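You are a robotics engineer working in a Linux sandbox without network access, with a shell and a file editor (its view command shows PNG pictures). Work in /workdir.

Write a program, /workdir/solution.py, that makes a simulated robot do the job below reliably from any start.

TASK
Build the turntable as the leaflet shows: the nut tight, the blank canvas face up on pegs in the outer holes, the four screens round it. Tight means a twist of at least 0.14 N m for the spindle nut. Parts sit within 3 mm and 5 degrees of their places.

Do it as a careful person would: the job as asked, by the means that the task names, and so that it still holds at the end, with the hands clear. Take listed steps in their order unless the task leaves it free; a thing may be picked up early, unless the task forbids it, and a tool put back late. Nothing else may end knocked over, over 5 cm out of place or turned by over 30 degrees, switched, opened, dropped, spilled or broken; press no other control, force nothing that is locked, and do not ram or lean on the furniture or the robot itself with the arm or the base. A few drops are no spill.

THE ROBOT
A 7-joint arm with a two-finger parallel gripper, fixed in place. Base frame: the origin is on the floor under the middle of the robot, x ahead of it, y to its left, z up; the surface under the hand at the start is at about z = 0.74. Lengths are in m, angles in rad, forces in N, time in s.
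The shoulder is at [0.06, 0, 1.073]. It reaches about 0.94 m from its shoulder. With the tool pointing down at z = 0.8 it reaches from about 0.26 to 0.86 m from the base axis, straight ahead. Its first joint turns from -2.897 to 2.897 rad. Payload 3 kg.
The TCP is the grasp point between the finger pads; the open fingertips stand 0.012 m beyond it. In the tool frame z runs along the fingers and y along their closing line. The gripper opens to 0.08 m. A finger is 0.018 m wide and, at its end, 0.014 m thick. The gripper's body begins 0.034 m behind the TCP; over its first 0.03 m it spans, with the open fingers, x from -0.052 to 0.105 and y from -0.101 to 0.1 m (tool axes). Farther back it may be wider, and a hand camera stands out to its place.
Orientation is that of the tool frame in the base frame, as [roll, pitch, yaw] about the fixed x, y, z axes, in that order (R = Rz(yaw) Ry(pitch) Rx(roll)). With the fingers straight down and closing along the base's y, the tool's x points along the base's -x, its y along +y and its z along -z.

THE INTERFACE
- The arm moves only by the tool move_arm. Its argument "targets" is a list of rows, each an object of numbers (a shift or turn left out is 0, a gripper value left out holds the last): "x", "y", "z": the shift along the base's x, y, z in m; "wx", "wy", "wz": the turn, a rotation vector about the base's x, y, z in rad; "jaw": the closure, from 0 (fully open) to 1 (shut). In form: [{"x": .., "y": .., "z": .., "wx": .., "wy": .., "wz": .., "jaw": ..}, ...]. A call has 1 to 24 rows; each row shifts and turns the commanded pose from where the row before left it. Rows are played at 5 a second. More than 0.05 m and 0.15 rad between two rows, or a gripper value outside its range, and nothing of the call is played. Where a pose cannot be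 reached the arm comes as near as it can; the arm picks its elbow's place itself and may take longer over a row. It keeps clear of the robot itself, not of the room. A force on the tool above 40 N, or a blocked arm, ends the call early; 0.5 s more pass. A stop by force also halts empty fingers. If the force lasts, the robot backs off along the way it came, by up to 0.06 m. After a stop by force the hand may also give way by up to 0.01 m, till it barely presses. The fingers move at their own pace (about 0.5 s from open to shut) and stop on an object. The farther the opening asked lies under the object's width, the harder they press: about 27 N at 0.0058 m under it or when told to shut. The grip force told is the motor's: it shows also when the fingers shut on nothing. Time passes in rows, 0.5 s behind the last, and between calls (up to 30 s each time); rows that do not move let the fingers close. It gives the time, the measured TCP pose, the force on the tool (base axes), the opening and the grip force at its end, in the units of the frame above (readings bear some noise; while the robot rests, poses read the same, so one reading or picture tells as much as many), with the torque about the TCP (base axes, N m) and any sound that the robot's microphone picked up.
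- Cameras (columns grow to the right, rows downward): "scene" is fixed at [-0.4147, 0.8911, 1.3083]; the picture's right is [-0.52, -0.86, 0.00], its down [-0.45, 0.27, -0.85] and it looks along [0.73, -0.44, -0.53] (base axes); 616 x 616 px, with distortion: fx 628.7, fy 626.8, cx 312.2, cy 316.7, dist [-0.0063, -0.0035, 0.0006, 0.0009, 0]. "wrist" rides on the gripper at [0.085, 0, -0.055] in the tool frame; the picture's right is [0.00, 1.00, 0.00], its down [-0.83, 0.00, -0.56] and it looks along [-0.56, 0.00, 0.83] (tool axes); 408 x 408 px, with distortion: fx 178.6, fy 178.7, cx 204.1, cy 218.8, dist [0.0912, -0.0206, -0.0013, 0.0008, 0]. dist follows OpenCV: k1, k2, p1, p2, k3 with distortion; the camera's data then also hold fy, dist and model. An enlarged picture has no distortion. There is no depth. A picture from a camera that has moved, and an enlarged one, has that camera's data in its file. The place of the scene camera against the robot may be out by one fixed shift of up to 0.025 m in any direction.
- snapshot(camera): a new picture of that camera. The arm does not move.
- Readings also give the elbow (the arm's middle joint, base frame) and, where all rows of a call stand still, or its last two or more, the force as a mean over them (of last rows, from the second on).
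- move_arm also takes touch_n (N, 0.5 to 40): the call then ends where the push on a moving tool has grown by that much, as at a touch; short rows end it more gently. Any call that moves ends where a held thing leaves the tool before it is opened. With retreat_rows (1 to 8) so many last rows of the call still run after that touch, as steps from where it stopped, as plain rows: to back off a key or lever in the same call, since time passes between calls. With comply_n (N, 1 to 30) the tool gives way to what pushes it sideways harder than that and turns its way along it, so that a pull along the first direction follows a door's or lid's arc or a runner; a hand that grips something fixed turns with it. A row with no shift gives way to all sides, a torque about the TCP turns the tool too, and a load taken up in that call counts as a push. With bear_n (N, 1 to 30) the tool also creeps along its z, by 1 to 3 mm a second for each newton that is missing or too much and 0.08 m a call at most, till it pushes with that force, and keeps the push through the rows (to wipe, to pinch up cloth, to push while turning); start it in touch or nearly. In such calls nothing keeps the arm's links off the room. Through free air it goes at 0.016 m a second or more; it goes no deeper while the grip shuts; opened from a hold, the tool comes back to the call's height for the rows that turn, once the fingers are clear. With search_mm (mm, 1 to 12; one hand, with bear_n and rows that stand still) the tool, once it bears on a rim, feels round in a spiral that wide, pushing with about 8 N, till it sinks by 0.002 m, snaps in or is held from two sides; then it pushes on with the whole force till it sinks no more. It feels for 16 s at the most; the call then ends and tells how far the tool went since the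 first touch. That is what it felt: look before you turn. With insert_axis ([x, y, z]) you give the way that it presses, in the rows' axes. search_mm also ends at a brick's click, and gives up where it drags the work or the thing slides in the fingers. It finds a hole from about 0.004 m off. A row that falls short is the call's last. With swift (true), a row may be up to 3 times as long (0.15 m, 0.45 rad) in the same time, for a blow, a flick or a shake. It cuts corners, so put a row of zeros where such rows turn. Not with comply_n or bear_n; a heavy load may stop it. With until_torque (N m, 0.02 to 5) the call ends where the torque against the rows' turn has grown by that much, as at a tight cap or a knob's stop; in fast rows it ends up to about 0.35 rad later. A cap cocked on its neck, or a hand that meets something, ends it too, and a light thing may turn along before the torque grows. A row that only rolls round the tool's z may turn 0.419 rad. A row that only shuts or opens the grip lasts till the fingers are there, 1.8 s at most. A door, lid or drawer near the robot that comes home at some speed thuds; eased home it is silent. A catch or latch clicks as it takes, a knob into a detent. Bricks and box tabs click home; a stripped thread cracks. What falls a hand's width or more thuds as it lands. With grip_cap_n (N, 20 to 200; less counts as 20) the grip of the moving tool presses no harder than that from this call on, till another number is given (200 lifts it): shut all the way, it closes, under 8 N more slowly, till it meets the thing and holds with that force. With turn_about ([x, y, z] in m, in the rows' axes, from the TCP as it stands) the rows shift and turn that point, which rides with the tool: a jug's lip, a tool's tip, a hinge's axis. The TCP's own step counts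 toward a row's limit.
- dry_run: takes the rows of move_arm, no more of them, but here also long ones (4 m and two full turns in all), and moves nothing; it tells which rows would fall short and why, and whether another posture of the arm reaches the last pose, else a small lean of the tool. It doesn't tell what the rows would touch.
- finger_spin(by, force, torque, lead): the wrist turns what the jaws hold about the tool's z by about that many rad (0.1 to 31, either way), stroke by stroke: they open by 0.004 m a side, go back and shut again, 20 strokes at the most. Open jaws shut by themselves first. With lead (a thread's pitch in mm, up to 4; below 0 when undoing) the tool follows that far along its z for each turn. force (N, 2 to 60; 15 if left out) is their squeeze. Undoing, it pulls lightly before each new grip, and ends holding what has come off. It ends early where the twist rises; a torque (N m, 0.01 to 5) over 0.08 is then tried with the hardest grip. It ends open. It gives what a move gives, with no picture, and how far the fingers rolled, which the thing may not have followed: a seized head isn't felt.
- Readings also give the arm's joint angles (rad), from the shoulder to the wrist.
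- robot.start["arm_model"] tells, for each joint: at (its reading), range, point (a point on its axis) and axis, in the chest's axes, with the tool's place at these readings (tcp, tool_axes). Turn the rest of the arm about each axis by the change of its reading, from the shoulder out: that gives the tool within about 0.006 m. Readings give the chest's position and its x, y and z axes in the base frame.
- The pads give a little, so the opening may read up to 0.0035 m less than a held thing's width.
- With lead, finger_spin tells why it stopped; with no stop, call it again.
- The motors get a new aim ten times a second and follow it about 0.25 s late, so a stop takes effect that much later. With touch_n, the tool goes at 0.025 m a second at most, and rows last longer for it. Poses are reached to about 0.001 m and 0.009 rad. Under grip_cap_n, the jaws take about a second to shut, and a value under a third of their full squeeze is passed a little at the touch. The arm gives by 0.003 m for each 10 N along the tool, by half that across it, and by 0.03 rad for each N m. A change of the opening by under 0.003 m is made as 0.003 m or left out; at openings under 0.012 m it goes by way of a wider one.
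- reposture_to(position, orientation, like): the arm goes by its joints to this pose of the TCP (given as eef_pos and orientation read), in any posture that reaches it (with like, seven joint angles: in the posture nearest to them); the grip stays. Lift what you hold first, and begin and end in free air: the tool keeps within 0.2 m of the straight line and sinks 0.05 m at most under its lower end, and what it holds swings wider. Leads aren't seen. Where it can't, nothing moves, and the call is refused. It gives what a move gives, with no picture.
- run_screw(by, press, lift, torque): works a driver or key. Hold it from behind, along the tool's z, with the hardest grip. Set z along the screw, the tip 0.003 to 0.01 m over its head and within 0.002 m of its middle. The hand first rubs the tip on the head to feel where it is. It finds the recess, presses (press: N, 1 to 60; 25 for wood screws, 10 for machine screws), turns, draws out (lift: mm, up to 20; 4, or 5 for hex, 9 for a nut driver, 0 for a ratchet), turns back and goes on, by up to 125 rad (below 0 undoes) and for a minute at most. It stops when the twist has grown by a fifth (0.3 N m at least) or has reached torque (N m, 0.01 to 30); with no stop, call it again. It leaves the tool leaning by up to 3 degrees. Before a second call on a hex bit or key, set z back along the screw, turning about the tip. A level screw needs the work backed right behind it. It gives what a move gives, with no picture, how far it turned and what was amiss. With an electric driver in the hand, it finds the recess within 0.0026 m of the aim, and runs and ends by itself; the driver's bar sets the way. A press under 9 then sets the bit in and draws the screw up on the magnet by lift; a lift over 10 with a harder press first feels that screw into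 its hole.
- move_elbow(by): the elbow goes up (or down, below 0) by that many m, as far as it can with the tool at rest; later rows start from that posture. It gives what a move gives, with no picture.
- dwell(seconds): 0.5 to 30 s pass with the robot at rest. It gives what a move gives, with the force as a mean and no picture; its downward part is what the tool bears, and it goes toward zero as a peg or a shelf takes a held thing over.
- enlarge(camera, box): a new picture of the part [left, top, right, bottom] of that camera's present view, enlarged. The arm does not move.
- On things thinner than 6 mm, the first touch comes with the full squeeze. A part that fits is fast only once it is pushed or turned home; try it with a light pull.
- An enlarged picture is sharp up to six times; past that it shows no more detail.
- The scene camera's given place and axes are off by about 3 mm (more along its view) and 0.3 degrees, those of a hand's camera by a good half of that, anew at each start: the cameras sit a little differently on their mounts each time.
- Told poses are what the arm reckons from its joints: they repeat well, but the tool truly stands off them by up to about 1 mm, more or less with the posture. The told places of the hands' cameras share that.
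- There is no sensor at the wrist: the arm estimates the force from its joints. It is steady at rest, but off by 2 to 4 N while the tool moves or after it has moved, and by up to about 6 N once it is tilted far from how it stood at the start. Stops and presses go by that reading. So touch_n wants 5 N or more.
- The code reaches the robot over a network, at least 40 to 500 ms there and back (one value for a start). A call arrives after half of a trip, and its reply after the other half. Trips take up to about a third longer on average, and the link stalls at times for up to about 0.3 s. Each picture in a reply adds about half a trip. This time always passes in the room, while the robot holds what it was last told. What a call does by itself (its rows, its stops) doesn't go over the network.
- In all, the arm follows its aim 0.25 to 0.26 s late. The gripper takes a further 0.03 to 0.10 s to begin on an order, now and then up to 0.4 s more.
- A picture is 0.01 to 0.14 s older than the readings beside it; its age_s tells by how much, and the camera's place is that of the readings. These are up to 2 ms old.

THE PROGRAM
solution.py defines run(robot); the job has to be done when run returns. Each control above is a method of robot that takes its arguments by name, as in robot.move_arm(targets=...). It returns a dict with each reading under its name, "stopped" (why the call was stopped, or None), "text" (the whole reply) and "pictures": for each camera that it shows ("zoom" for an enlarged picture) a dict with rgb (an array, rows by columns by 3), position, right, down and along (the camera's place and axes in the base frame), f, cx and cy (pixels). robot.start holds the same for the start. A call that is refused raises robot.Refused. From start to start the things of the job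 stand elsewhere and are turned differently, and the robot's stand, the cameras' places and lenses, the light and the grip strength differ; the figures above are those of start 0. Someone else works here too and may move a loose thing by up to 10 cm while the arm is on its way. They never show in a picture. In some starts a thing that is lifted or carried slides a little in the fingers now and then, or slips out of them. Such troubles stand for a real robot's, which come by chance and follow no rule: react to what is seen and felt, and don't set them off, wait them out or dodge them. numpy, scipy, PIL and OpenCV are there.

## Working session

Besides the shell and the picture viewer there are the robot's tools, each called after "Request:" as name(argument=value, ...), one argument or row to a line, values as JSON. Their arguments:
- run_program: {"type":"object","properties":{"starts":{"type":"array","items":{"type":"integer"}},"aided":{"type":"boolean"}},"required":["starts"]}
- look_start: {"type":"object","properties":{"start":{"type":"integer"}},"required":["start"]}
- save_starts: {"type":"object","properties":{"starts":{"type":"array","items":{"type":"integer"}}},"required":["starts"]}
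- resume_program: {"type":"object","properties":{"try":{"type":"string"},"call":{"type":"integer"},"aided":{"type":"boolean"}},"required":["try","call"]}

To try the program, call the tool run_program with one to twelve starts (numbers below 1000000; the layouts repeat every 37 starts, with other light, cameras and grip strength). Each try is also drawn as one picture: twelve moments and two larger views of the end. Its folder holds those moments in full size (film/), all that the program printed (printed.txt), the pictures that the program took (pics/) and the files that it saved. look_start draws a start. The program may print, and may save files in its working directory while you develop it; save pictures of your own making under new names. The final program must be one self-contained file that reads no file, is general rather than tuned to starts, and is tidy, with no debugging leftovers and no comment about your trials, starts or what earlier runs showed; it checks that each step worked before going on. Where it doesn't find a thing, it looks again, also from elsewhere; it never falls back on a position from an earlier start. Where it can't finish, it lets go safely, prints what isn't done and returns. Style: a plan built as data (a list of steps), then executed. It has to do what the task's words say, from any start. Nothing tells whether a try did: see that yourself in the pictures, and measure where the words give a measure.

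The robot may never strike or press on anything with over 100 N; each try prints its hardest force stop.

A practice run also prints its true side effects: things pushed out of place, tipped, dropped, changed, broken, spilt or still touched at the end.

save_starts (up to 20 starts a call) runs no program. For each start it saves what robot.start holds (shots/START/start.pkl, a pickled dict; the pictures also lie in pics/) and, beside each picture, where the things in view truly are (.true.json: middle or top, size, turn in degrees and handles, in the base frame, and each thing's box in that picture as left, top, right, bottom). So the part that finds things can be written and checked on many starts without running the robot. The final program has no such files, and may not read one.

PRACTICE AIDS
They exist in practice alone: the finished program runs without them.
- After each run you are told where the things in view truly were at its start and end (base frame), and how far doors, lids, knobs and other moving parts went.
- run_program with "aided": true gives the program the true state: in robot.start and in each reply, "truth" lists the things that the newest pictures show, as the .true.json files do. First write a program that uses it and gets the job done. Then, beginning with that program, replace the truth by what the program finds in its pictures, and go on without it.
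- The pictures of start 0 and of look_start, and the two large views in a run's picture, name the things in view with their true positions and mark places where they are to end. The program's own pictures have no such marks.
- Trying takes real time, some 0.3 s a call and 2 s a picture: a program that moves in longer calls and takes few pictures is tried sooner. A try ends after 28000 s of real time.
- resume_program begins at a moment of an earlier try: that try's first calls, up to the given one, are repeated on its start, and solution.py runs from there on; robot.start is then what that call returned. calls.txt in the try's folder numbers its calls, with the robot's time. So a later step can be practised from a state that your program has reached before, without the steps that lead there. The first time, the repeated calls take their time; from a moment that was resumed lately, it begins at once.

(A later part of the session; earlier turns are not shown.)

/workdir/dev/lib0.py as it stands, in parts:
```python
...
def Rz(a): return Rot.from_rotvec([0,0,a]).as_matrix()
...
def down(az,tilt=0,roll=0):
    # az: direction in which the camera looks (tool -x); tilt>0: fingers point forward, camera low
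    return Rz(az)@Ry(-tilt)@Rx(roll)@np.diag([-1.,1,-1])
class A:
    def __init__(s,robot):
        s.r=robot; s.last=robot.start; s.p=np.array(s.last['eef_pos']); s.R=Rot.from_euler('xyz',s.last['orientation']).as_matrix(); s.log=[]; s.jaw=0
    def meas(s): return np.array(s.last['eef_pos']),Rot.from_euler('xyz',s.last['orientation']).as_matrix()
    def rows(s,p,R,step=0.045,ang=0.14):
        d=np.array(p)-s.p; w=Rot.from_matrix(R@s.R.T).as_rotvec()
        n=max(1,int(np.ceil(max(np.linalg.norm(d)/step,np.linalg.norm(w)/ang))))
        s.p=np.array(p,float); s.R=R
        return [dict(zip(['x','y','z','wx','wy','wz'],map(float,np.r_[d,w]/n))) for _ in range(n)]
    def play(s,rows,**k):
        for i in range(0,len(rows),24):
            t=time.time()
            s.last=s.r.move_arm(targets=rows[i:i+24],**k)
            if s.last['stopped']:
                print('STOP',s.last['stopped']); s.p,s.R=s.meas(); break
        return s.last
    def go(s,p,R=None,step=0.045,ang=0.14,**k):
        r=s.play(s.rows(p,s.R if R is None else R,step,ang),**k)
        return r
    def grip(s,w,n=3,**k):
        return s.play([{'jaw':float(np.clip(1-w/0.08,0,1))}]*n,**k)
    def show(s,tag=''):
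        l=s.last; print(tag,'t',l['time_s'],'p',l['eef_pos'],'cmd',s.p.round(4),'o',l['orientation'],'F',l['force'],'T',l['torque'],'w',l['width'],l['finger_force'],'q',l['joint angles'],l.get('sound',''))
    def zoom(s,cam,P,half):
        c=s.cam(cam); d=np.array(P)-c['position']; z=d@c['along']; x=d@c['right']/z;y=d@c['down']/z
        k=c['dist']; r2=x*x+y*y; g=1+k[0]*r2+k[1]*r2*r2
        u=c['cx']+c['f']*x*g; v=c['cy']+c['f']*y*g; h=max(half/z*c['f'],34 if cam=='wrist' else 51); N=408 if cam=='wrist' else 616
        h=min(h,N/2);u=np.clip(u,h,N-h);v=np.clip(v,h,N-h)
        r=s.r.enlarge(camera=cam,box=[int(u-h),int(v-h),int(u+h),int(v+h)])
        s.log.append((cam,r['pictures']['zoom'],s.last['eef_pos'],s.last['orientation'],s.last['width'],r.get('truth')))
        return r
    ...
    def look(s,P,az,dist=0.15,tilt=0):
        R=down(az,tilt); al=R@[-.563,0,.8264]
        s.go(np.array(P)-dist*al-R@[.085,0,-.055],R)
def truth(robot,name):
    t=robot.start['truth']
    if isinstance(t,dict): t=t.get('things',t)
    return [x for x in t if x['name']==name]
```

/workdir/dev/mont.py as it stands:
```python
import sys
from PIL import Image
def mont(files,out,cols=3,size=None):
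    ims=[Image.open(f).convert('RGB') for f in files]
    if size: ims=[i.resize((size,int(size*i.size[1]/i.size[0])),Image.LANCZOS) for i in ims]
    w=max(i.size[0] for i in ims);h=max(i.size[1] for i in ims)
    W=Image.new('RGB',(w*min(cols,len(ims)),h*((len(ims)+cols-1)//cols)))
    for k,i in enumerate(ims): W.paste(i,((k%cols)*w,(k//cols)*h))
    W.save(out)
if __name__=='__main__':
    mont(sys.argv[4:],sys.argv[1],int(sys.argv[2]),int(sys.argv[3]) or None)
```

```bash
cd /workdir; cut -c1-900 runs/005_start3/printed.txt | head -50; ls runs/005_start3/pics | wc -l; ls runs/005_start3; cat runs/005_start3/calls.txt | head -14;  python3 dev/mont.py dev/m.png 2 0 $(ls runs/005_start3/pics/*zoom.png | sed -n 1,2p); python3 dev/mont.py dev/m2.png 4 0 $(ls runs/005_start3/pics/*zoom.png | sed -n '3,5p;7,15p')
```

```text
<class 'list'> [{'name': 'turntable base', 'centre': [0.343, 0.47, 0.776], 'size': [0.28, 0.28, 0.072], 'yaw': -42.0, 'tilt': 0, 'foot_top_z': [0.74, 0.812]}, {'name': 'slide ring', 'centre': [0.467, 0.301, 0.746], 'size': [0.042, 0.042, 0.012], 'yaw': -106.0, 'tilt': 0, 'foot_top_z': [0.74, 0.752]}, {'name': 'hub
0.6191606521606445 time_s: 0.8
eef_pos: [0.3688, 0.4215, 1.0331]
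orientation: [3.142, 0.0, -3.142]
force: [-0.2, 0.2, -1.4]
torque: [-0.1, -0.03, -0.14]
width: 0.08
finger_force: 0.0
joint angles: [0.935, -0.033, 0.003, 2.211, 0.0, 0.963, 0.937]
elbow: [0.1019, 0.0581, 1.3922]
joints allow a turn about the tool's z of: [1.047, -4.538]
chest position: [-0.0, 0.0, 1.073]
chest axes: [[1.0, 0.0, 0.0], [0.0, 1.0, 0.0], [0.0, 0.0, 1.0]] dict_keys(['stopped', 'text', 'time_s', 'eef_pos', 'orientation', 'force', 'torque', 'width', 'finger_force', 'joint angles', 'elbow', "joints allow a turn about the tool's z of", 'chest position', 'chest axes', 'truth', 'pictures']) dict_keys([])
0.5004167556762695 taken dict_keys(['stopped', 'text', 'taken', 'truth', 'pictures']) dict_keys(['wrist'])
{'stopped': None, 'text': 'would fall short: row 1 (row 1: the arm is stretched; short by 0.343 m and 0.0 rad; no clear posture reaches the last pose from here)', 'would fall short': 'row 1 (row 1: the arm is stretched; short by 0.343 m and 0.0 rad; no clear posture reaches the last pose from here)', 'truth': [{'name': 'turntable base', 'centre': [0.343, 0.47, 0.776], 'size': [0.28, 0.28, 0.072], 'yaw': -42.0, 'tilt': 0, 'foot_top_z': [0.74, 0.812]}, {'name': 'slide ring', 'centre': [0.467, 0.301, 0.746], 'size': [0.042, 0.042, 0.012], 'yaw': -106.0, 'tilt': 0, 'foot_top_z': [0.74, 0.752]}, {'name': 'hub', 'centre': [0.543, 0.163, 0.756], 'size': [0.058, 0.058, 0.032], 'yaw': 49.0, 'tilt': 0, 'foot_top_z': [0.74, 0.772]}, {'name': 'yellow arm', 'centre': [0.622, 0.143, 0.747], 'size': [0.194, 0.024, 0.014], 'yaw': 42.0, 'tilt': 0, 'foot_top_z': [0.74, 0.754]}, {'name': 'orange arm', 'cen
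 t 8.1 p [0.364, 0.4931, 0.9053] cmd [0.3639 0.4932 0.9053] o [3.14, -0.526, -2.302] F [0.2, 0.1, 0.7] T [-0.34, -0.1, 0.08] w 0.08 0.0 q [1.058, 0.6, -0.08, 1.599, 0.119, 1.466, 0.096] 
 t 10.6 p [0.3062, 0.4289, 0.8948] cmd [0.3061 0.429  0.8954] o [3.141, 0.264, -2.304] F [0.2, 0.7, -1.5] T [0.03, 0.06, -0.18] w 0.08 0.1 q [1.185, 0.096, -0.147, 2.581, -0.185, 0.209, 0.379] 
 t 14.9 p [0.5324, 0.504, 0.881] cmd [0.5325 0.5042 0.8814] o [3.138, -0.522, -2.299] F [0.2, 0.4, 2.2] T [-0.15, -0.06, 0.2] w 0.08 0.1 q [0.874, 1.213, -0.157, 0.581, 0.124, 1.874, -0.058] 
 t 18.7 p [0.3727, 0.3268, 0.8581] cmd [0.3746 0.3288 0.8814] o [3.136, -0.518, -2.299] F [0.6, -0.3, 0.9] T [-0.05, -0.05, 0.01] w 0.08 0.0 q [0.841, 0.347, -0.03, 2.161, -0.002, 1.154, -0.031] 
slide ring t 20.8 p [0.4472, 0.2883, 0.8251] cmd [0.4485 0.2891 0.848 ] o [3.14, 0.003, -2.564] F [-0.6, 0.0, -0.6] T [-0.07, -0.05, -0.02] w 0.08 0.0 q [0.74, 0.286, -0.091, 2.454, 0.072, 0.398, 0.01] 
hub t 22.8 p [0.5209, 0.1551, 0.8351] cmd [0.522  0.1567 0.858 ] o [3.137, 0.004, -2.85] F [-1.0, 1.1, 0.1] T [-0.2, 0.01, -0.08] w 0.08 0.1 q [0.536, 0.271, -0.194, 2.445, 0.138, 0.429, -0.068] 
yellow arm t 24.3 p [0.5996, 0.137, 0.8255] cmd [0.6006 0.1381 0.849 ] o [3.138, 0.0, -2.917] F [-0.7, 0.2, 0.2] T [-0.2, 0.01, 0.0] w 0.08 0.1 q [0.485, 0.445, -0.225, 2.189, 0.201, 0.527, -0.117] 
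orange arm t 26.4 p [0.4035, 0.1276, 0.8259] cmd [0.4051 0.1293 0.849 ] o [3.138, 0.009, -2.831] F [0.3, 0.2, 0.5] T [0.03, 0.13, -0.1] w 0.08 0.2 q [0.6, 0.061, -0.23, 2.829, 0.068, 0.244, -0.003] 
brass collar t 28.6 p [0.6181, 0.0363, 0.823] cmd [0.6191 0.0377 0.846 ] o [3.14, 0.005, -3.074] F [-0.8, 1.2, 0.0] T [-0.13, -0.06, -0.08] w 0.08 0.1 q [0.37, 0.463, -0.29, 2.18, 0.26, 0.527, -0.183] 
spindle nut t 31.1 p [0.7827, 0.2568, 0.828] cmd [0.7841 0.2581 0.85  ] o [3.138, 0.001, -2.82] F [-0.6, -1.1, 0.8] T [0.13, -0.01, -0.11] w 0.08 0.1 q [0.445, 1.012, -0.162, 1.134, 0.168, 1.005, -0.054] 
canvas peg t 33.9 p [0.4485, 0.2625, 0.8424] cmd [0.4501 0.2649 0.865 ] o [3.138, 0.009, -2.613] F [0.0, -0.4, 0.5] T [0.04, 0.03, -0.04] w 0.08 0.1 q [0.74, 0.211, -0.134, 2.51, 0.075, 0.415, 0.01] 
36
calls.txt
film
film.png
log.pkl
pics
printed.txt
solution.py
1 0.8 s move_arm
2 1.0 s snapshot
3 1.4 s dry_run
4 2.8 s move_arm
5 3.0 s enlarge
6 5.6 s move_arm
7 5.8 s enlarge
8 8.1 s move_arm
9 8.3 s enlarge
10 8.6 s enlarge
11 10.6 s move_arm
12 10.9 s enlarge
13 11.2 s enlarge
14 12.4 s move_arm
```

View /workdir/dev/m.png

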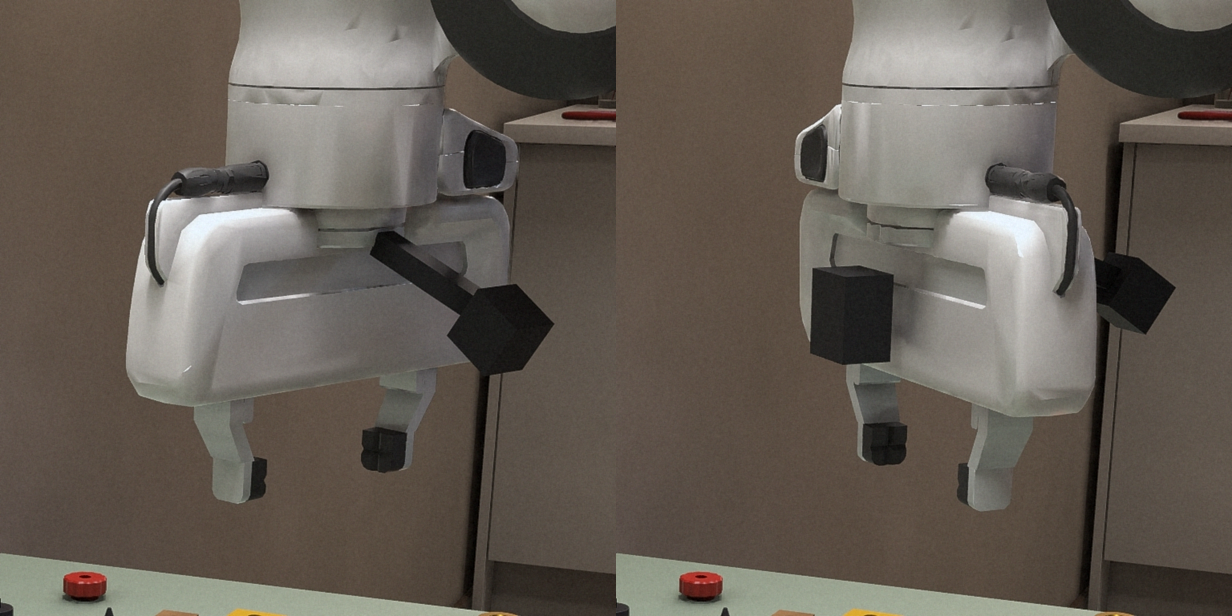

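View /workdir/dev/m2.png

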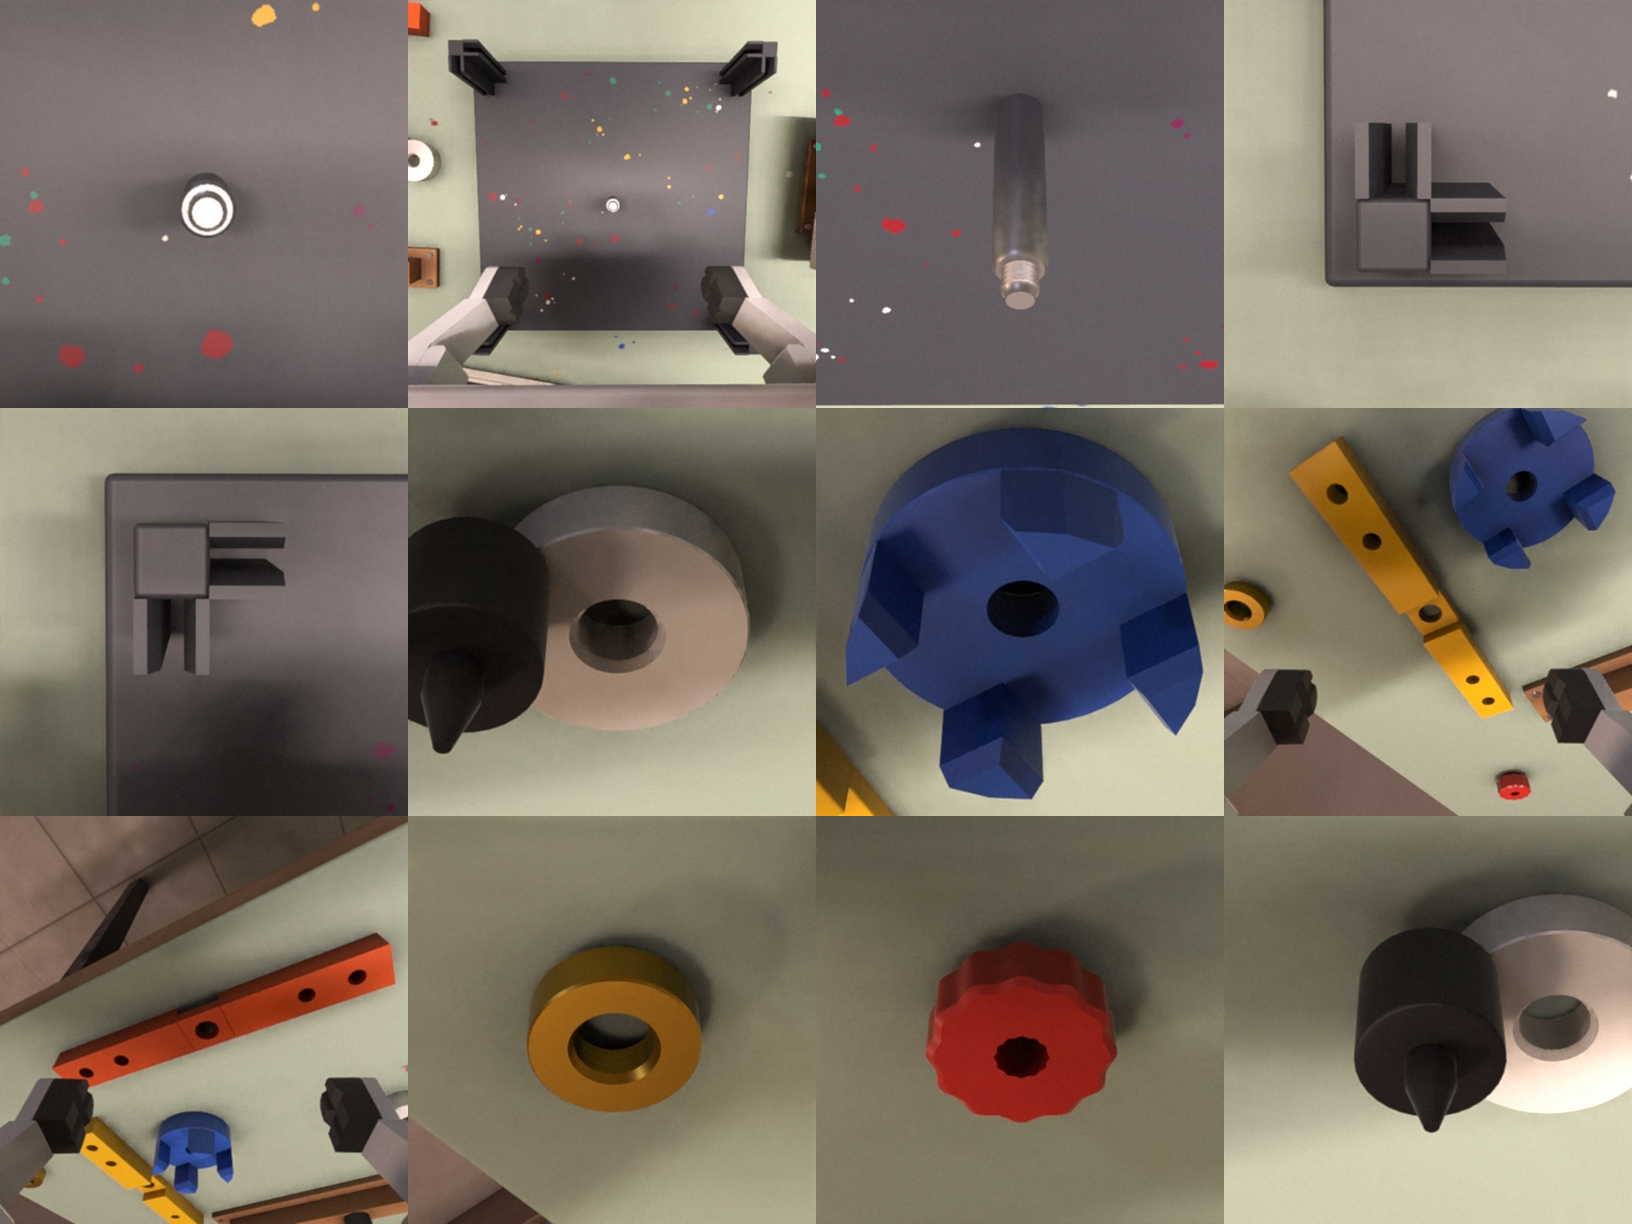

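```bash
cd /workdir; python3 - <<'E'
import re
s=open('dev/lib0.py').read()
s=s.replace("""                print('STOP',s.last['stopped']); s.p,s.R=s.meas(); break
""","""                print('STOP',s.last['stopped']); s.p,s.R=s.meas(); break
            extra=[k for k in s.last if k not in KNOWN]
            if extra: print('EXTRA',{k:s.last[k] for k in extra})
            if np.linalg.norm(s.meas()[0]-s.p)>.01 and i+24>=len(rows): print('SHORT',s.meas()[0]-s.p); s.p,s.R=s.meas()
""")
s=s.replace("class A:","KNOWN=['stopped', 'text', 'time_s', 'eef_pos', 'orientation', 'force', 'torque', 'width', 'finger_force', 'joint angles', 'elbow', \"joints allow a turn about the tool's z of\", 'chest position', 'chest axes', 'truth', 'pictures']\nclass A:")
open('dev/lib0.py','w').write(s)
E
cat > dev/e2.py <<'E'
def run(robot):
    a=A(robot); rad=np.radians
    b=truth(robot,'turntable base')[0]; c=np.array(b['centre']); yaw=rad(b['yaw'])
    cv=np.array(truth(robot,'blank canvas')[0]['centre'])
    for n in ('hub','yellow arm','orange arm','slide ring','brass collar','spindle nut'):
        o=truth(robot,n)[0]; P=np.array(o['centre']); az=np.arctan2(P[1],P[0])
        a.look(P,az,.19,rad(-34)); a.show(n)
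        a.zoom('wrist',P,max(o['size'])*.55)
    o=truth(robot,'canvas peg')[2]; P=np.array(o['centre']); az=np.arctan2(P[1],P[0])
    a.look(P,az,.19,rad(-34)); a.zoom('wrist',P,.03)
    a.go(np.r_[a.p[:2]*.8,.95],down(rad(45)))
    a.look(c+[0,0,.02],rad(45),.2,rad(10)); a.zoom('wrist',c+[0,0,.0],.045)
    a.go(np.r_[a.p[:2],.97],down(rad(45)))
    a.look(cv,rad(45),.25,rad(-20)); a.zoom('wrist',cv,.13)
    sc=np.mean([x['centre'] for x in truth(robot,'splash screen')],0)
    a.look(sc+[0,0,.05],rad(45),.22,rad(-10)); a.zoom('wrist',sc+[0,0,.05],.15); a.show()
    e=np.array([1,1,0])/2**.5
    a.zoom('wrist',sc+[0,0,.05]-e*.116,.06);a.zoom('wrist',sc+[0,0,.05]+e*.116,.06)
    a.go(np.r_[cv[:2]-.2*e[:2],.97],down(rad(45),rad(30)))
    a.go(np.r_[cv[:2]-.14*e[:2],.85],down(rad(45),rad(60)));a.show()
    a.zoom('wrist',cv,.1)
    a.go(np.r_[cv[:2]-.14*e[:2],.81],down(rad(45),rad(60)),touch_n=10);a.show()
    a.zoom('wrist',cv,.1)
    a.zoom('scene',a.p,.2)
    pickle.dump(a.log,open('log.pkl','wb'))
E
cat dev/lib0.py dev/e2.py > solution.py
```

```text
(no output)
```

Request:
run_program(
  starts=[5],
  aided=true,
)

```text
start 5: the program ran to its end; ended at 42 s after 30 calls; force stops 0; side effects: none; picture: runs/006_start5/film.png
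truly, at the start (base frame, m): turntable base middle [0.356, 0.426, 0.776], turned -45.0 degrees; slide ring middle [0.565, 0.195, 0.746], turned -70.0 degrees; hub middle [0.482, 0.254, 0.756], turned 135.0 degrees; yellow arm middle [0.797, 0.236, 0.747], turned 105.0 degrees; orange arm middle [0.596, 0.137, 0.747], turned 47.0 degrees; brass collar middle [0.524, 0.137, 0.744], turned 149.0 degrees; canvas peg middle [0.451, 0.589, 0.763], turned -69.0 degrees; canvas peg middle [0.669, 0.366, 0.752], turned -51.0 degrees; canvas peg middle [0.386, 0.17, 0.763], turned -59.0 degrees; canvas peg middle [0.654, -0.003, 0.763], turned 3.0 degrees; blank canvas middle [0.179, 0.596, 0.798], turned -45.0 degrees; splash screen middle [0.028, 0.747, 0.799], turned 45.0 degrees; splash screen middle [0.05, 0.725, 0.799], turned 45.0 degrees; splash screen middle [0.074, 0.701, 0.799], turned 45.0 degrees; splash screen middle [0.095, 0.68, 0.799], turned 45.0 degrees; spindle nut middle [0.65, 0.095, 0.748], turned 74.0 degrees
truly, at the end (base frame, m): turntable base middle [0.356, 0.426, 0.776], turned -45.0 degrees; slide ring middle [0.565, 0.195, 0.746], turned -70.0 degrees; hub middle [0.482, 0.254, 0.756], turned 135.0 degrees; yellow arm middle [0.797, 0.236, 0.747], turned 105.0 degrees; orange arm middle [0.596, 0.137, 0.747], turned 47.0 degrees; brass collar middle [0.524, 0.137, 0.744], turned 149.0 degrees; canvas peg middle [0.451, 0.589, 0.763], turned -69.0 degrees; canvas peg middle [0.669, 0.366, 0.752], turned -51.0 degrees; canvas peg middle [0.386, 0.17, 0.763], turned -59.0 degrees; canvas peg middle [0.654, -0.003, 0.763], turned 3.0 degrees; blank canvas middle [0.179, 0.596, 0.798], turned -45.0 degrees; splash screen middle [0.028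, 0.747, 0.799], turned 45.0 degrees; splash screen middle [0.05, 0.725, 0.799], turned 45.0 degrees; splash screen middle [0.074, 0.701, 0.799], turned 45.0 degrees; splash screen middle [0.095, 0.68, 0.799], turned 45.0 degrees; spindle nut middle [0.65, 0.095, 0.748], turned 74.0 degrees
hub t 1.9 p [0.5167, 0.2729, 0.8535] cmd [0.5164 0.2721 0.8529] o [-3.14, -0.595, -2.656] F [0.7, -1.6, -2.1] T [-0.02, 0.22, -0.04] w 0.08 0.0 q [0.463, 0.597, 0.077, 1.763, -0.016, 1.377, 0.061] 
EXTRA {'out of reach, approached as far as the arm can': 'row 5 (row 5: the arm is stretched; short by 0.03 m and 0.017 rad)'}
SHORT [-0.14963457  0.01187446  0.00473943]
yellow arm t 4.9 p [0.6846, 0.2589, 0.8486] cmd [0.6846 0.2589 0.8486] o [3.138, -0.593, -2.761] F [1.6, -1.7, -0.6] T [0.07, 0.11, 0.1] w 0.08 0.0 q [0.382, 1.278, 0.026, 0.545, -0.014, 1.911, 0.016] 
orange arm t 8.0 p [0.6343, 0.1466, 0.8432] cmd [0.6338 0.1457 0.8439] o [-3.14, -0.595, -2.913] F [2.2, -1.0, -1.7] T [-0.02, 0.3, 0.05] w 0.08 0.0 q [0.257, 0.792, -0.012, 1.445, 0.017, 1.499, 0.01] 
slide ring t 10.6 p [0.6027, 0.2068, 0.8423] cmd [0.6017 0.2077 0.8429] o [3.141, -0.595, -2.806] F [0.4, -0.3, -1.9] T [-0.1, 0.14, 0.12] w 0.08 0.0 q [0.335, 0.756, 0.03, 1.513, -0.005, 1.468, 0.031] 
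brass collar t 12.5 p [0.5614, 0.1463, 0.8401] cmd [0.5616 0.1468 0.8409] o [3.142, -0.595, -2.882] F [3.9, -0.4, -0.8] T [-0.05, 0.36, 0.12] w 0.08 0.0 q [0.278, 0.595, 0.003, 1.806, 0.01, 1.335, 0.016] 
spindle nut t 15.5 p [0.6887, 0.1011, 0.8451] cmd [0.6884 0.1006 0.8449] o [-3.141, -0.592, -2.991] F [0.9, -0.7, -1.1] T [-0.06, 0.08, 0.11] w 0.08 0.1 q [0.182, 0.956, -0.037, 1.141, 0.03, 1.635, -0.007] 
 t 31.3 p [0.0518, 0.7016, 0.9802] cmd [0.0503 0.7018 0.9806] o [-3.141, -0.178, -2.356] F [1.8, -1.7, -2.6] T [0.1, 0.14, 0.03] w 0.08 0.1 q [1.178, 0.71, 0.524, 1.339, -0.209, 1.293, 0.897] 
EXTRA {'out of reach, approached as far as the arm can': "row 2 (row 2: the arm would meet the robot's body; short by 0.011 m and 0.035 rad)"}
SHORT [-0.02460505 -0.02440505  0.0693    ]
 t 37.9 p [0.0554, 0.4726, 0.9193] cmd [0.0554 0.4726 0.9193] o [-3.136, 0.738, -2.353] F [-1.2, -1.2, 1.0] T [0.19, -0.23, -0.01] w 0.08 0.0 q [0.103, -0.421, 1.515, 2.627, -1.183, 0.164, 2.07] 
EXTRA {'out of reach, approached as far as the arm can': "row 1 (row 1: the arm would meet the robot's body; short by 0.038 m and 0.105 rad)"}
SHORT [-0.02450505 -0.02550505  0.1096    ]
 t 40.3 p [0.0555, 0.4715, 0.9196] cmd [0.0555 0.4715 0.9196] o [-3.136, 0.738, -2.353] F [-0.7, -0.5, 1.1] T [0.18, -0.16, -0.01] w 0.08 0.1 q [0.11, -0.422, 1.508, 2.63, -1.183, 0.164, 2.072]
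```

```bash
cd /workdir; python3 dev/mont.py dev/m2.png 4 0 $(ls runs/006_start5/pics/*zoom.png | sed -n '1p;3,13p')
```

```text
(no output)
```

View /workdir/dev/m2.png

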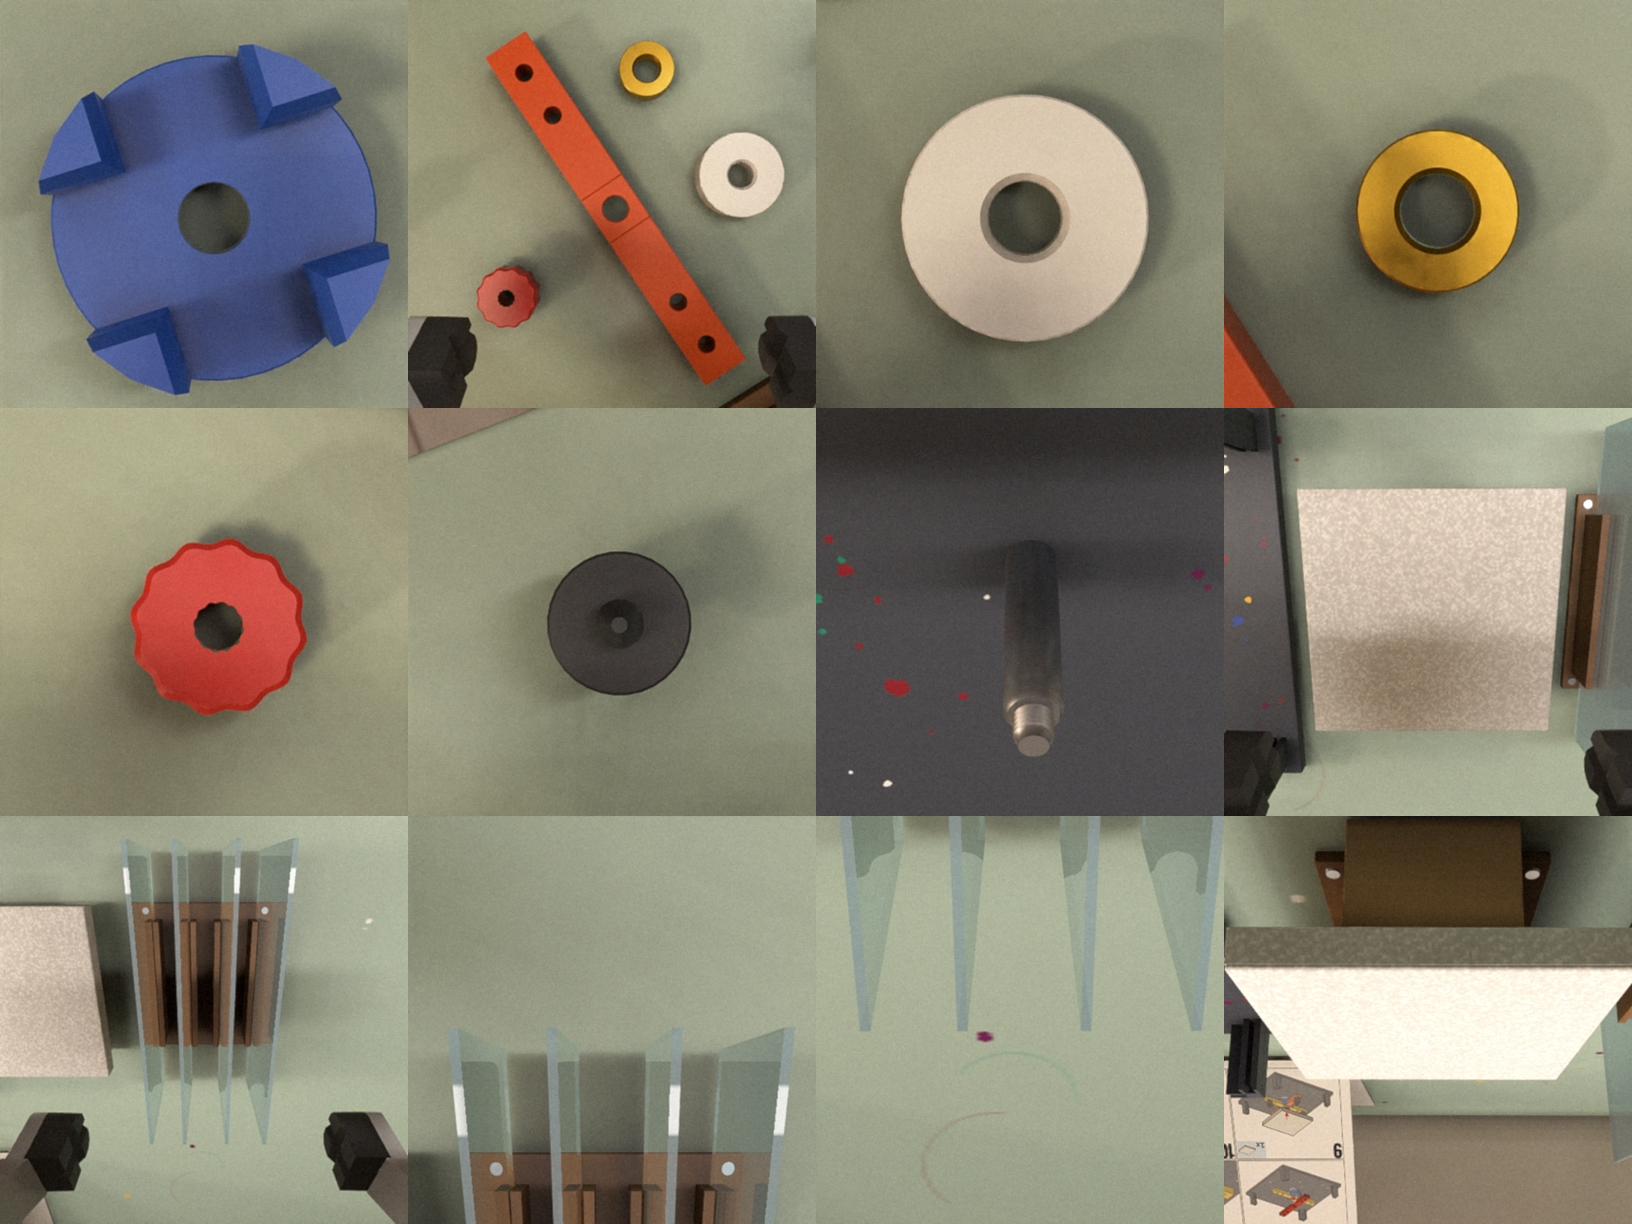

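```bash
cd /workdir; cat > dev/meas.py <<'E'
import pickle,numpy as np
def bp(c,u,v,z):
    d=c['along']+c['right']*(u-c['cx'])/c['f']+c['down']*(v-c['cy'])/c['f']
    return c['position']+d*(z-c['position'][2])/d[2]
def pj(c,P):
    d=np.array(P)-c['position'];z=d@c['along']
    return np.stack([c['cx']+c['f']*(d@c['right'])/z,c['cy']+c['f']*(d@c['down'])/z],-1)
def zat(c,u,v,xy):
    d=c['along']+c['right']*(u-c['cx'])/c['f']+c['down']*(v-c['cy'])/c['f']
    t=(np.array(xy)-c['position'][:2])@d[:2]/(d[:2]@d[:2]); return c['position']+t*d
E
python3 - <<'E'
import sys; sys.path.insert(0,'dev')
from meas import *
np.set_printoptions(precision=2,suppress=True)
L=[x[1] for x in pickle.load(open('runs/006_start5/log.pkl','rb'))]
c=L[2]; z=.754; o=bp(c,207.5,208,z)
for uv in [(116,73),(144.5,115),(270,301.5),(298.5,343.5),(79,59),(119,32),(299,385),(337,357),(174,198),(212,174),(203,243),(242,217),(194,208),(221.5,208),(107,73),(125.5,73)]:
    p=bp(c,*uv,z)-o; a=np.radians(47); print(uv,1e3*np.array([p[0]*np.cos(a)+p[1]*np.sin(a),-p[0]*np.sin(a)+p[1]*np.cos(a)]))
print(o*1e3)
c=L[0]; o=bp(c,214,218,.754); print('hub',o*1e3)
for uv,z in [((51,218),.754),((178,218),.754),((254,45),.772),((273,111),.772),((336,91),.772),((262,128),.768),((341,99),.768),((239,46),.768),((95,93),.768),((125,171),.768)]:
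    p=bp(c,*uv,z)-o; a=np.radians(135); print(uv,1e3*np.array([p[0]*np.cos(a)+p[1]*np.sin(a),-p[0]*np.sin(a)+p[1]*np.cos(a)]))
c=L[7]; 
for uv in [(217,133),(217,338),(217,305),(217,295)]: print('spindle',uv,zat(c,*uv,[.356,.426])*1e3)
p=bp(c,188,298,.806)-bp(c,247,298,.806);print(np.linalg.norm(p)*1e3)
p=bp(c,197,322,.809)-bp(c,238,322,.809);print(np.linalg.norm(p)*1e3)
p=bp(c,202,338,.812)-bp(c,234,338,.812);print(np.linalg.norm(p)*1e3)
L=[x[1] for x in pickle.load(open('runs/005_start3/log.pkl','rb'))]
c=L[6]; o=np.array([.343,.47,0]); a=np.radians(-42)
for uv,z in [((133,199),.812),((206,199),.812),((133,270),.812),((206,270),.812),((132,123),.812),((144,123),.812),((167,123),.807),((182,123),.807),((195,123),.812),((207,123),.812),((281,198),.807),((281,221),.807),((101,286),.752),((206,184),.812)]:
    p=bp(c,*uv,z)-o; print(uv,1e3*np.array([p[0]*np.cos(a)+p[1]*np.sin(a),-p[0]*np.sin(a)+p[1]*np.cos(a)]))
E
python3 -c "
from PIL import Image
a=Image.open('runs/005_start3/pics/'+sorted(f for f in __import__('os').listdir('runs/005_start3/pics') if f.endswith('zoom.png'))[6]).crop((90,100,300,310)).resize((840,840),Image.BICUBIC).point(lambda v:min(255,int(v*1.6)))
b=Image.open('runs/004_start3/pics/011_zoom.png').crop((50,100,260,310)).resize((840,840),Image.BICUBIC).point(lambda v:min(255,int(v*1.6)))
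W=Image.new('RGB',(1680,840));W.paste(a,(0,0));W.paste(b,(840,0));W.save('dev/m.png')"
```

```text
(116, 73) [-79.96  -0.19]
(144.5, 115) [-55.08  -0.12]
(270, 301.5) [55.16 -0.22]
(298.5, 343.5) [80.06 -0.15]
(79, 59) [-95.79 -11.4 ]
(119, 32) [-95.78  12.26]
(299, 385) [ 97.1  -11.33]
(337, 357) [96.11 11.81]
(174, 198) [-13.25 -10.88]
(212, 174) [-12.59  11.15]
(203, 243) [ 13.   -11.43]
(242, 217) [13.12 11.56]
(194, 208) [-3.7  -5.49]
(221.5, 208) [3.84 5.69]
(107, 73) [-82.43  -3.85]
(125.5, 73) [-77.35   3.67]
[596.35 139.63 754.  ]
hub [482.85 256.02 754.  ]
(51, 218) [-27.67   8.64]
(178, 218) [-6.11  1.91]
(254, 45) [14.49 24.89]
(273, 111) [14.25 13.84]
(336, 91) [24.88 13.89]
(262, 128) [12.   11.97]
(341, 99) [25.83 12.65]
(239, 46) [12.41 25.98]
(95, 93) [-12.53  25.68]
(125, 171) [-11.65  11.95]
spindle (217, 133) [354.29 427.64 749.01]
spindle (217, 338) [354.67 427.28 814.2 ]
spindle (217, 305) [354.62 427.33 805.54]
spindle (217, 295) [354.61 427.34 802.8 ]
11.432199768200473
7.959170010409449
6.171000245264261
(133, 199) [128.64 116.21]
(206, 199) [117.85 116.18]
(133, 270) [128.67 126.78]
(206, 270) [117.82 126.75]
(132, 123) [128.76 105.01]
(144, 123) [126.99 105.  ]
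(167, 123) [123.8  104.98]
(182, 123) [121.53 104.97]
(195, 123) [119.49 104.98]
(207, 123) [117.73 104.98]
(281, 198) [106.42 116.33]
(281, 221) [106.39 119.85]
(101, 286) [139.45 138.12]
(206, 184) [117.86 113.96]
```

View /workdir/dev/m.png

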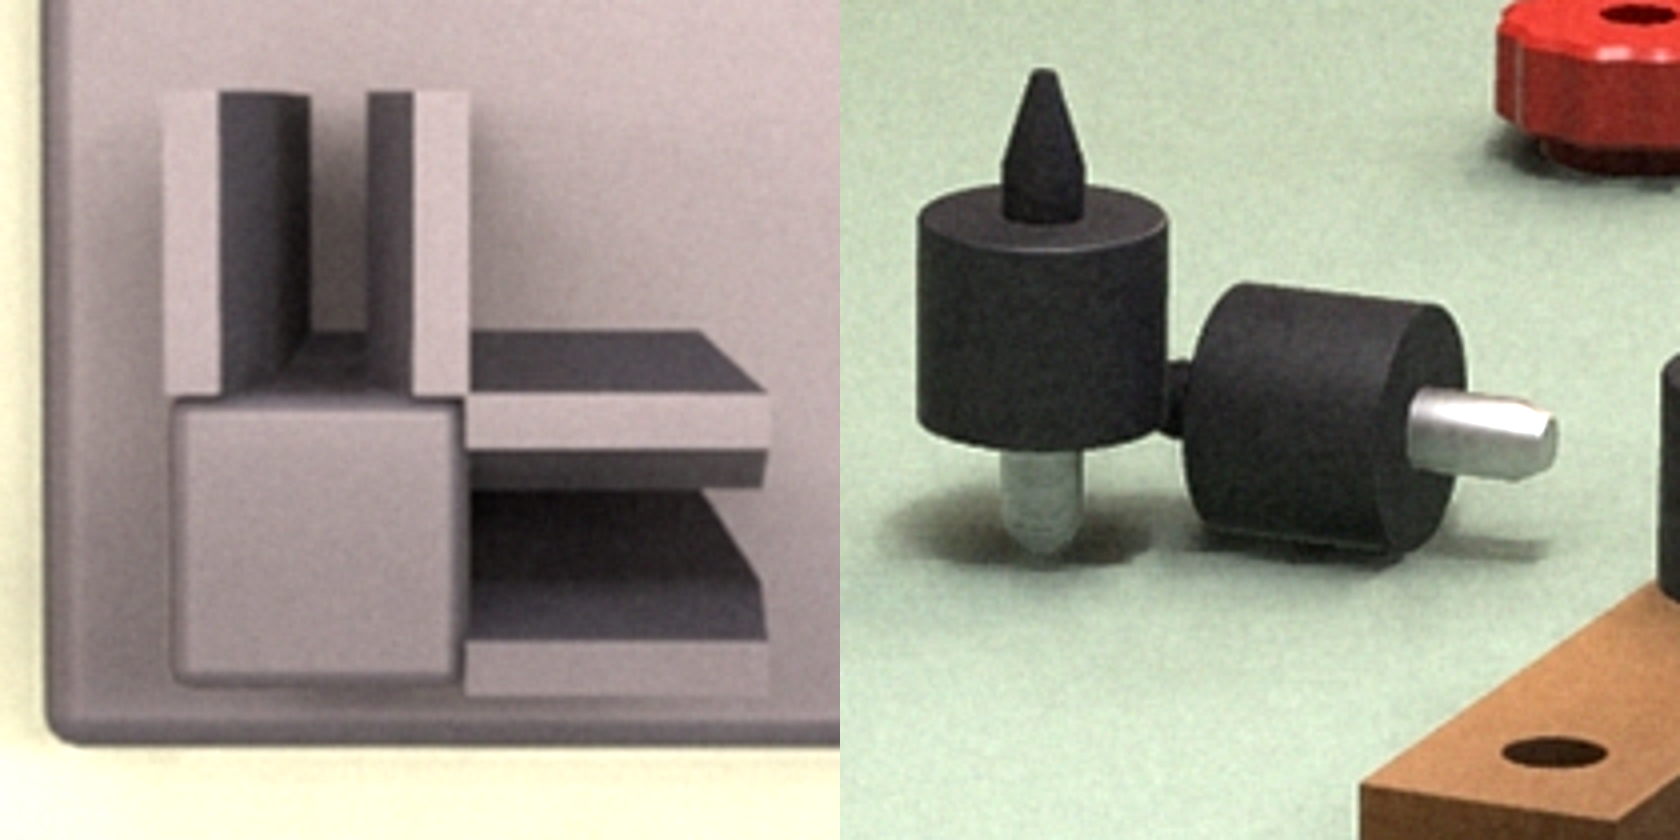

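```bash
cd /workdir; cat > dev/e3.py <<'E'
def run(robot):
    a=A(robot); rad=np.radians
    np.set_printoptions(precision=2,suppress=True)
    def err(tag):
        p,R=a.meas(); print(tag,a.last['time_s'],(p-a.p)*1e3,Rot.from_matrix(R@a.R.T).as_rotvec()*1e3,a.last['force'],a.last['torque'])
    cv=np.array(truth(robot,'blank canvas')[0]['centre'])
    for P,az in (([.5,.2,.9],.3),([.35,.42,.9],1.5),([.7,.3,.9],-.5)):
        a.go(P,down(az)); err('go')
        a.play([{}]*3); err('still')
        a.play([{}]*5); err('still')
        for d in (.0003,.0003,-.0005,.001,-.001):
            a.go(a.p+[d,0,0]); err('x%+.1f'%(d*1e3))
        for d in (.003,-.003,.005):
            a.go(a.p,Rz(d)@a.R); err('rz%+.1f'%(d*1e3))
        a.go(a.p+[0,0,-.03],step=.005); err('dn')
    # corner grip
    e=np.array([0,-1,0.]); 
    P=cv+e*(.106-.024)
    a.go(np.r_[P[:2],.92],down(rad(90)))
    a.go(P+[0,0,.001],touch_n=10); a.show()
    a.zoom('wrist',a.p,.05)
    a.grip(0,5,grip_cap_n=30); a.show('shut'); a.zoom('wrist',a.p,.05)
    a.go(a.p+[0,0,.015],step=.003); a.show('lift'); a.zoom('wrist',a.p,.05); r=a.zoom('scene',cv,.13); print([x for x in r['truth'] if 'blank' in x['name']])
    a.play([{}]*15); a.show('hold'); r=a.zoom('scene',cv,.13); print([x for x in r['truth'] if 'blank' in x['name']])
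E
cat dev/lib0.py dev/e3.py > solution.py
```

```text
(no output)
```

Request:
run_program(
  starts=[5],
  aided=true,
)

```text
start 5: the program ran to its end; ended at 72 s after 46 calls; force stops 0; side effects: none; picture: runs/007_start5/film.png
truly, at the start (base frame, m): turntable base middle [0.356, 0.426, 0.776], turned -45.0 degrees; slide ring middle [0.565, 0.195, 0.746], turned -70.0 degrees; hub middle [0.482, 0.254, 0.756], turned 135.0 degrees; yellow arm middle [0.797, 0.236, 0.747], turned 105.0 degrees; orange arm middle [0.596, 0.137, 0.747], turned 47.0 degrees; brass collar middle [0.524, 0.137, 0.744], turned 149.0 degrees; canvas peg middle [0.451, 0.589, 0.763], turned -69.0 degrees; canvas peg middle [0.669, 0.366, 0.752], turned -51.0 degrees; canvas peg middle [0.386, 0.17, 0.763], turned -59.0 degrees; canvas peg middle [0.654, -0.003, 0.763], turned 3.0 degrees; blank canvas middle [0.179, 0.596, 0.798], turned -45.0 degrees; splash screen middle [0.028, 0.747, 0.799], turned 45.0 degrees; splash screen middle [0.05, 0.725, 0.799], turned 45.0 degrees; splash screen middle [0.074, 0.701, 0.799], turned 45.0 degrees; splash screen middle [0.095, 0.68, 0.799], turned 45.0 degrees; spindle nut middle [0.65, 0.095, 0.748], turned 74.0 degrees
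truly, at the end (base frame, m): turntable base middle [0.356, 0.426, 0.776], turned -45.0 degrees; slide ring middle [0.565, 0.195, 0.746], turned -70.0 degrees; hub middle [0.482, 0.254, 0.756], turned 135.0 degrees; yellow arm middle [0.797, 0.236, 0.747], turned 105.0 degrees; orange arm middle [0.596, 0.137, 0.747], turned 47.0 degrees; brass collar middle [0.524, 0.137, 0.744], turned 149.0 degrees; canvas peg middle [0.451, 0.589, 0.763], turned -69.0 degrees; canvas peg middle [0.386, 0.17, 0.763], turned -59.0 degrees; canvas peg middle [0.654, -0.003, 0.763], turned 3.0 degrees; blank canvas middle [0.178, 0.633, 0.793], turned -45.0 degrees; splash screen middle [0.028, 0.747, 0.799], turned 45.0 degrees; splash screen middle [0.05, 0.725, 0.799], turned 45.0 degrees; splash screen middle [0.074, 0.701, 0.799], turned 45.0 degrees; splash screen middle [0.095, 0.68, 0.799], turned 45.0 degrees; spindle nut middle [0.65, 0.095, 0.748], turned 74.0 degrees; leaflet middle [0.616, 0.638, 0.873], turned -43.0 degrees
-0.06, 0.02]
rz-3.0 29.6 [-0.2 -0.4 -0.4] [-3.67  4.86  2.58] [1.7, -0.3, -0.6] [0.11, -0.06, 0.02]
rz+5.0 30.7 [-0.2 -0.4 -0.4] [-3.68  4.85 -2.42] [1.7, -0.3, -0.5] [0.11, -0.07, 0.01]
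dn 32.9 [-0.1 -0.3 -0.5] [-3.68  4.85 -3.42] [0.7, 0.2, -0.3] [-0.06, 0.02, 0.02]
go 36.8 [-0.6  0.  -0.3] [ 0.44 -2.52 -0.59] [0.1, 0.9, -0.1] [-0.09, -0.05, 0.11]
EXTRA {'mean force': [0.21, 0.97, 0.1]}
still 38.3 [-1.   0.1 -0.6] [-0.99 -5.15  2.41] [0.3, 0.9, 0.1] [-0.1, -0.02, 0.12]
EXTRA {'mean force': [0.22, 0.95, 0.11]}
still 40.2 [-1.1  0.1 -0.6] [-0.04 -3.4   2.41] [0.3, 1.0, 0.1] [-0.1, -0.02, 0.13]
x+0.3 41.2 [-1.3  0.1 -0.6] [-0.04 -3.4   2.41] [0.3, 0.9, 0.1] [-0.11, -0.01, 0.12]
x+0.3 42.3 [-0.5 -0.3 -0.8] [-0.04 -3.4   2.41] [0.1, 1.1, 0.8] [-0.15, -0.05, 0.09]
x-0.5 43.4 [-0.9  0.  -0.6] [-0.99 -5.15  2.41] [1.1, 0.7, 0.8] [-0.15, 0.02, 0.08]
x+1.0 44.5 [-1.  -0.1 -0.8] [-0.04 -3.4   2.41] [0.4, 0.8, 0.2] [-0.13, -0.06, -0.01]
x-1.0 45.5 [-1.   0.1 -0.4] [-0.99 -5.15  2.41] [1.2, 0.2, 0.1] [0.0, -0.04, -0.06]
rz+3.0 46.6 [-1.   0.  -0.5] [-0.03 -3.4  -0.59] [1.3, 0.2, 0.2] [-0.02, -0.03, -0.06]
rz-3.0 47.7 [-1.   0.  -0.5] [-0.99 -5.15  2.41] [1.2, 0.2, 0.2] [-0.01, -0.03, -0.06]
rz+5.0 48.7 [-1.   0.  -0.5] [-0.98 -5.16 -2.59] [1.2, 0.2, 0.1] [-0.01, -0.04, -0.06]
dn 51.0 [-0.8 -0.1 -0.9] [-0.03 -3.4  -2.59] [2.2, -0.8, 1.4] [0.12, 0.16, 0.19]
 t 60.7 p [0.1788, 0.5143, 0.7977] cmd [0.18 0.51 0.8 ] o [3.14, -0.002, -1.571] F [0.9, -0.2, 0.4] T [-0.06, 0.0, 0.1] w 0.08 0.0 q [1.011, 0.468, 0.298, 2.274, -0.312, 0.438, -0.007] 
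EXTRA {'mean force': [0.23, 0.18, -1.59]}
shut t 63.7 p [0.1789, 0.5138, 0.7977] cmd [0.18 0.51 0.8 ] o [3.14, -0.002, -1.569] F [0.6, 0.4, -2.0] T [-0.05, 0.04, 0.03] w 0.0 21.8 q [1.011, 0.466, 0.298, 2.276, -0.314, 0.438, -0.007] 
lift t 66.3 p [0.179, 0.5144, 0.8126] cmd [0.18 0.51 0.81] o [3.14, 0.0, -1.569] F [0.8, 0.6, -3.5] T [-0.11, 0.05, -0.02] w 0.0 21.5 q [0.995, 0.431, 0.318, 2.283, -0.293, 0.466, -0.021] 
[{'name': 'blank canvas', 'centre': [0.178, 0.633, 0.793], 'size': [0.15, 0.15, 0.017], 'yaw': -45.0, 'tilt': 16, 'foot_top_z': [0.757, 0.829]}]
EXTRA {'mean force': [0.8, 0.68, -3.52]}
hold t 71.4 p [0.1789, 0.5144, 0.8125] cmd [0.18 0.51 0.81] o [3.14, -0.002, -1.569] F [0.8, 0.7, -3.5] T [-0.12, 0.06, -0.02] w 0.0 22.0 q [0.997, 0.431, 0.318, 2.283, -0.293, 0.466, -0.021] 
[{'name': 'blank canvas', 'centre': [0.178, 0.633, 0.793], 'size': [0.15, 0.15, 0.017], 'yaw': -45.0, 'tilt': 16, 'foot_top_z': [0.757, 0.829]}]
```

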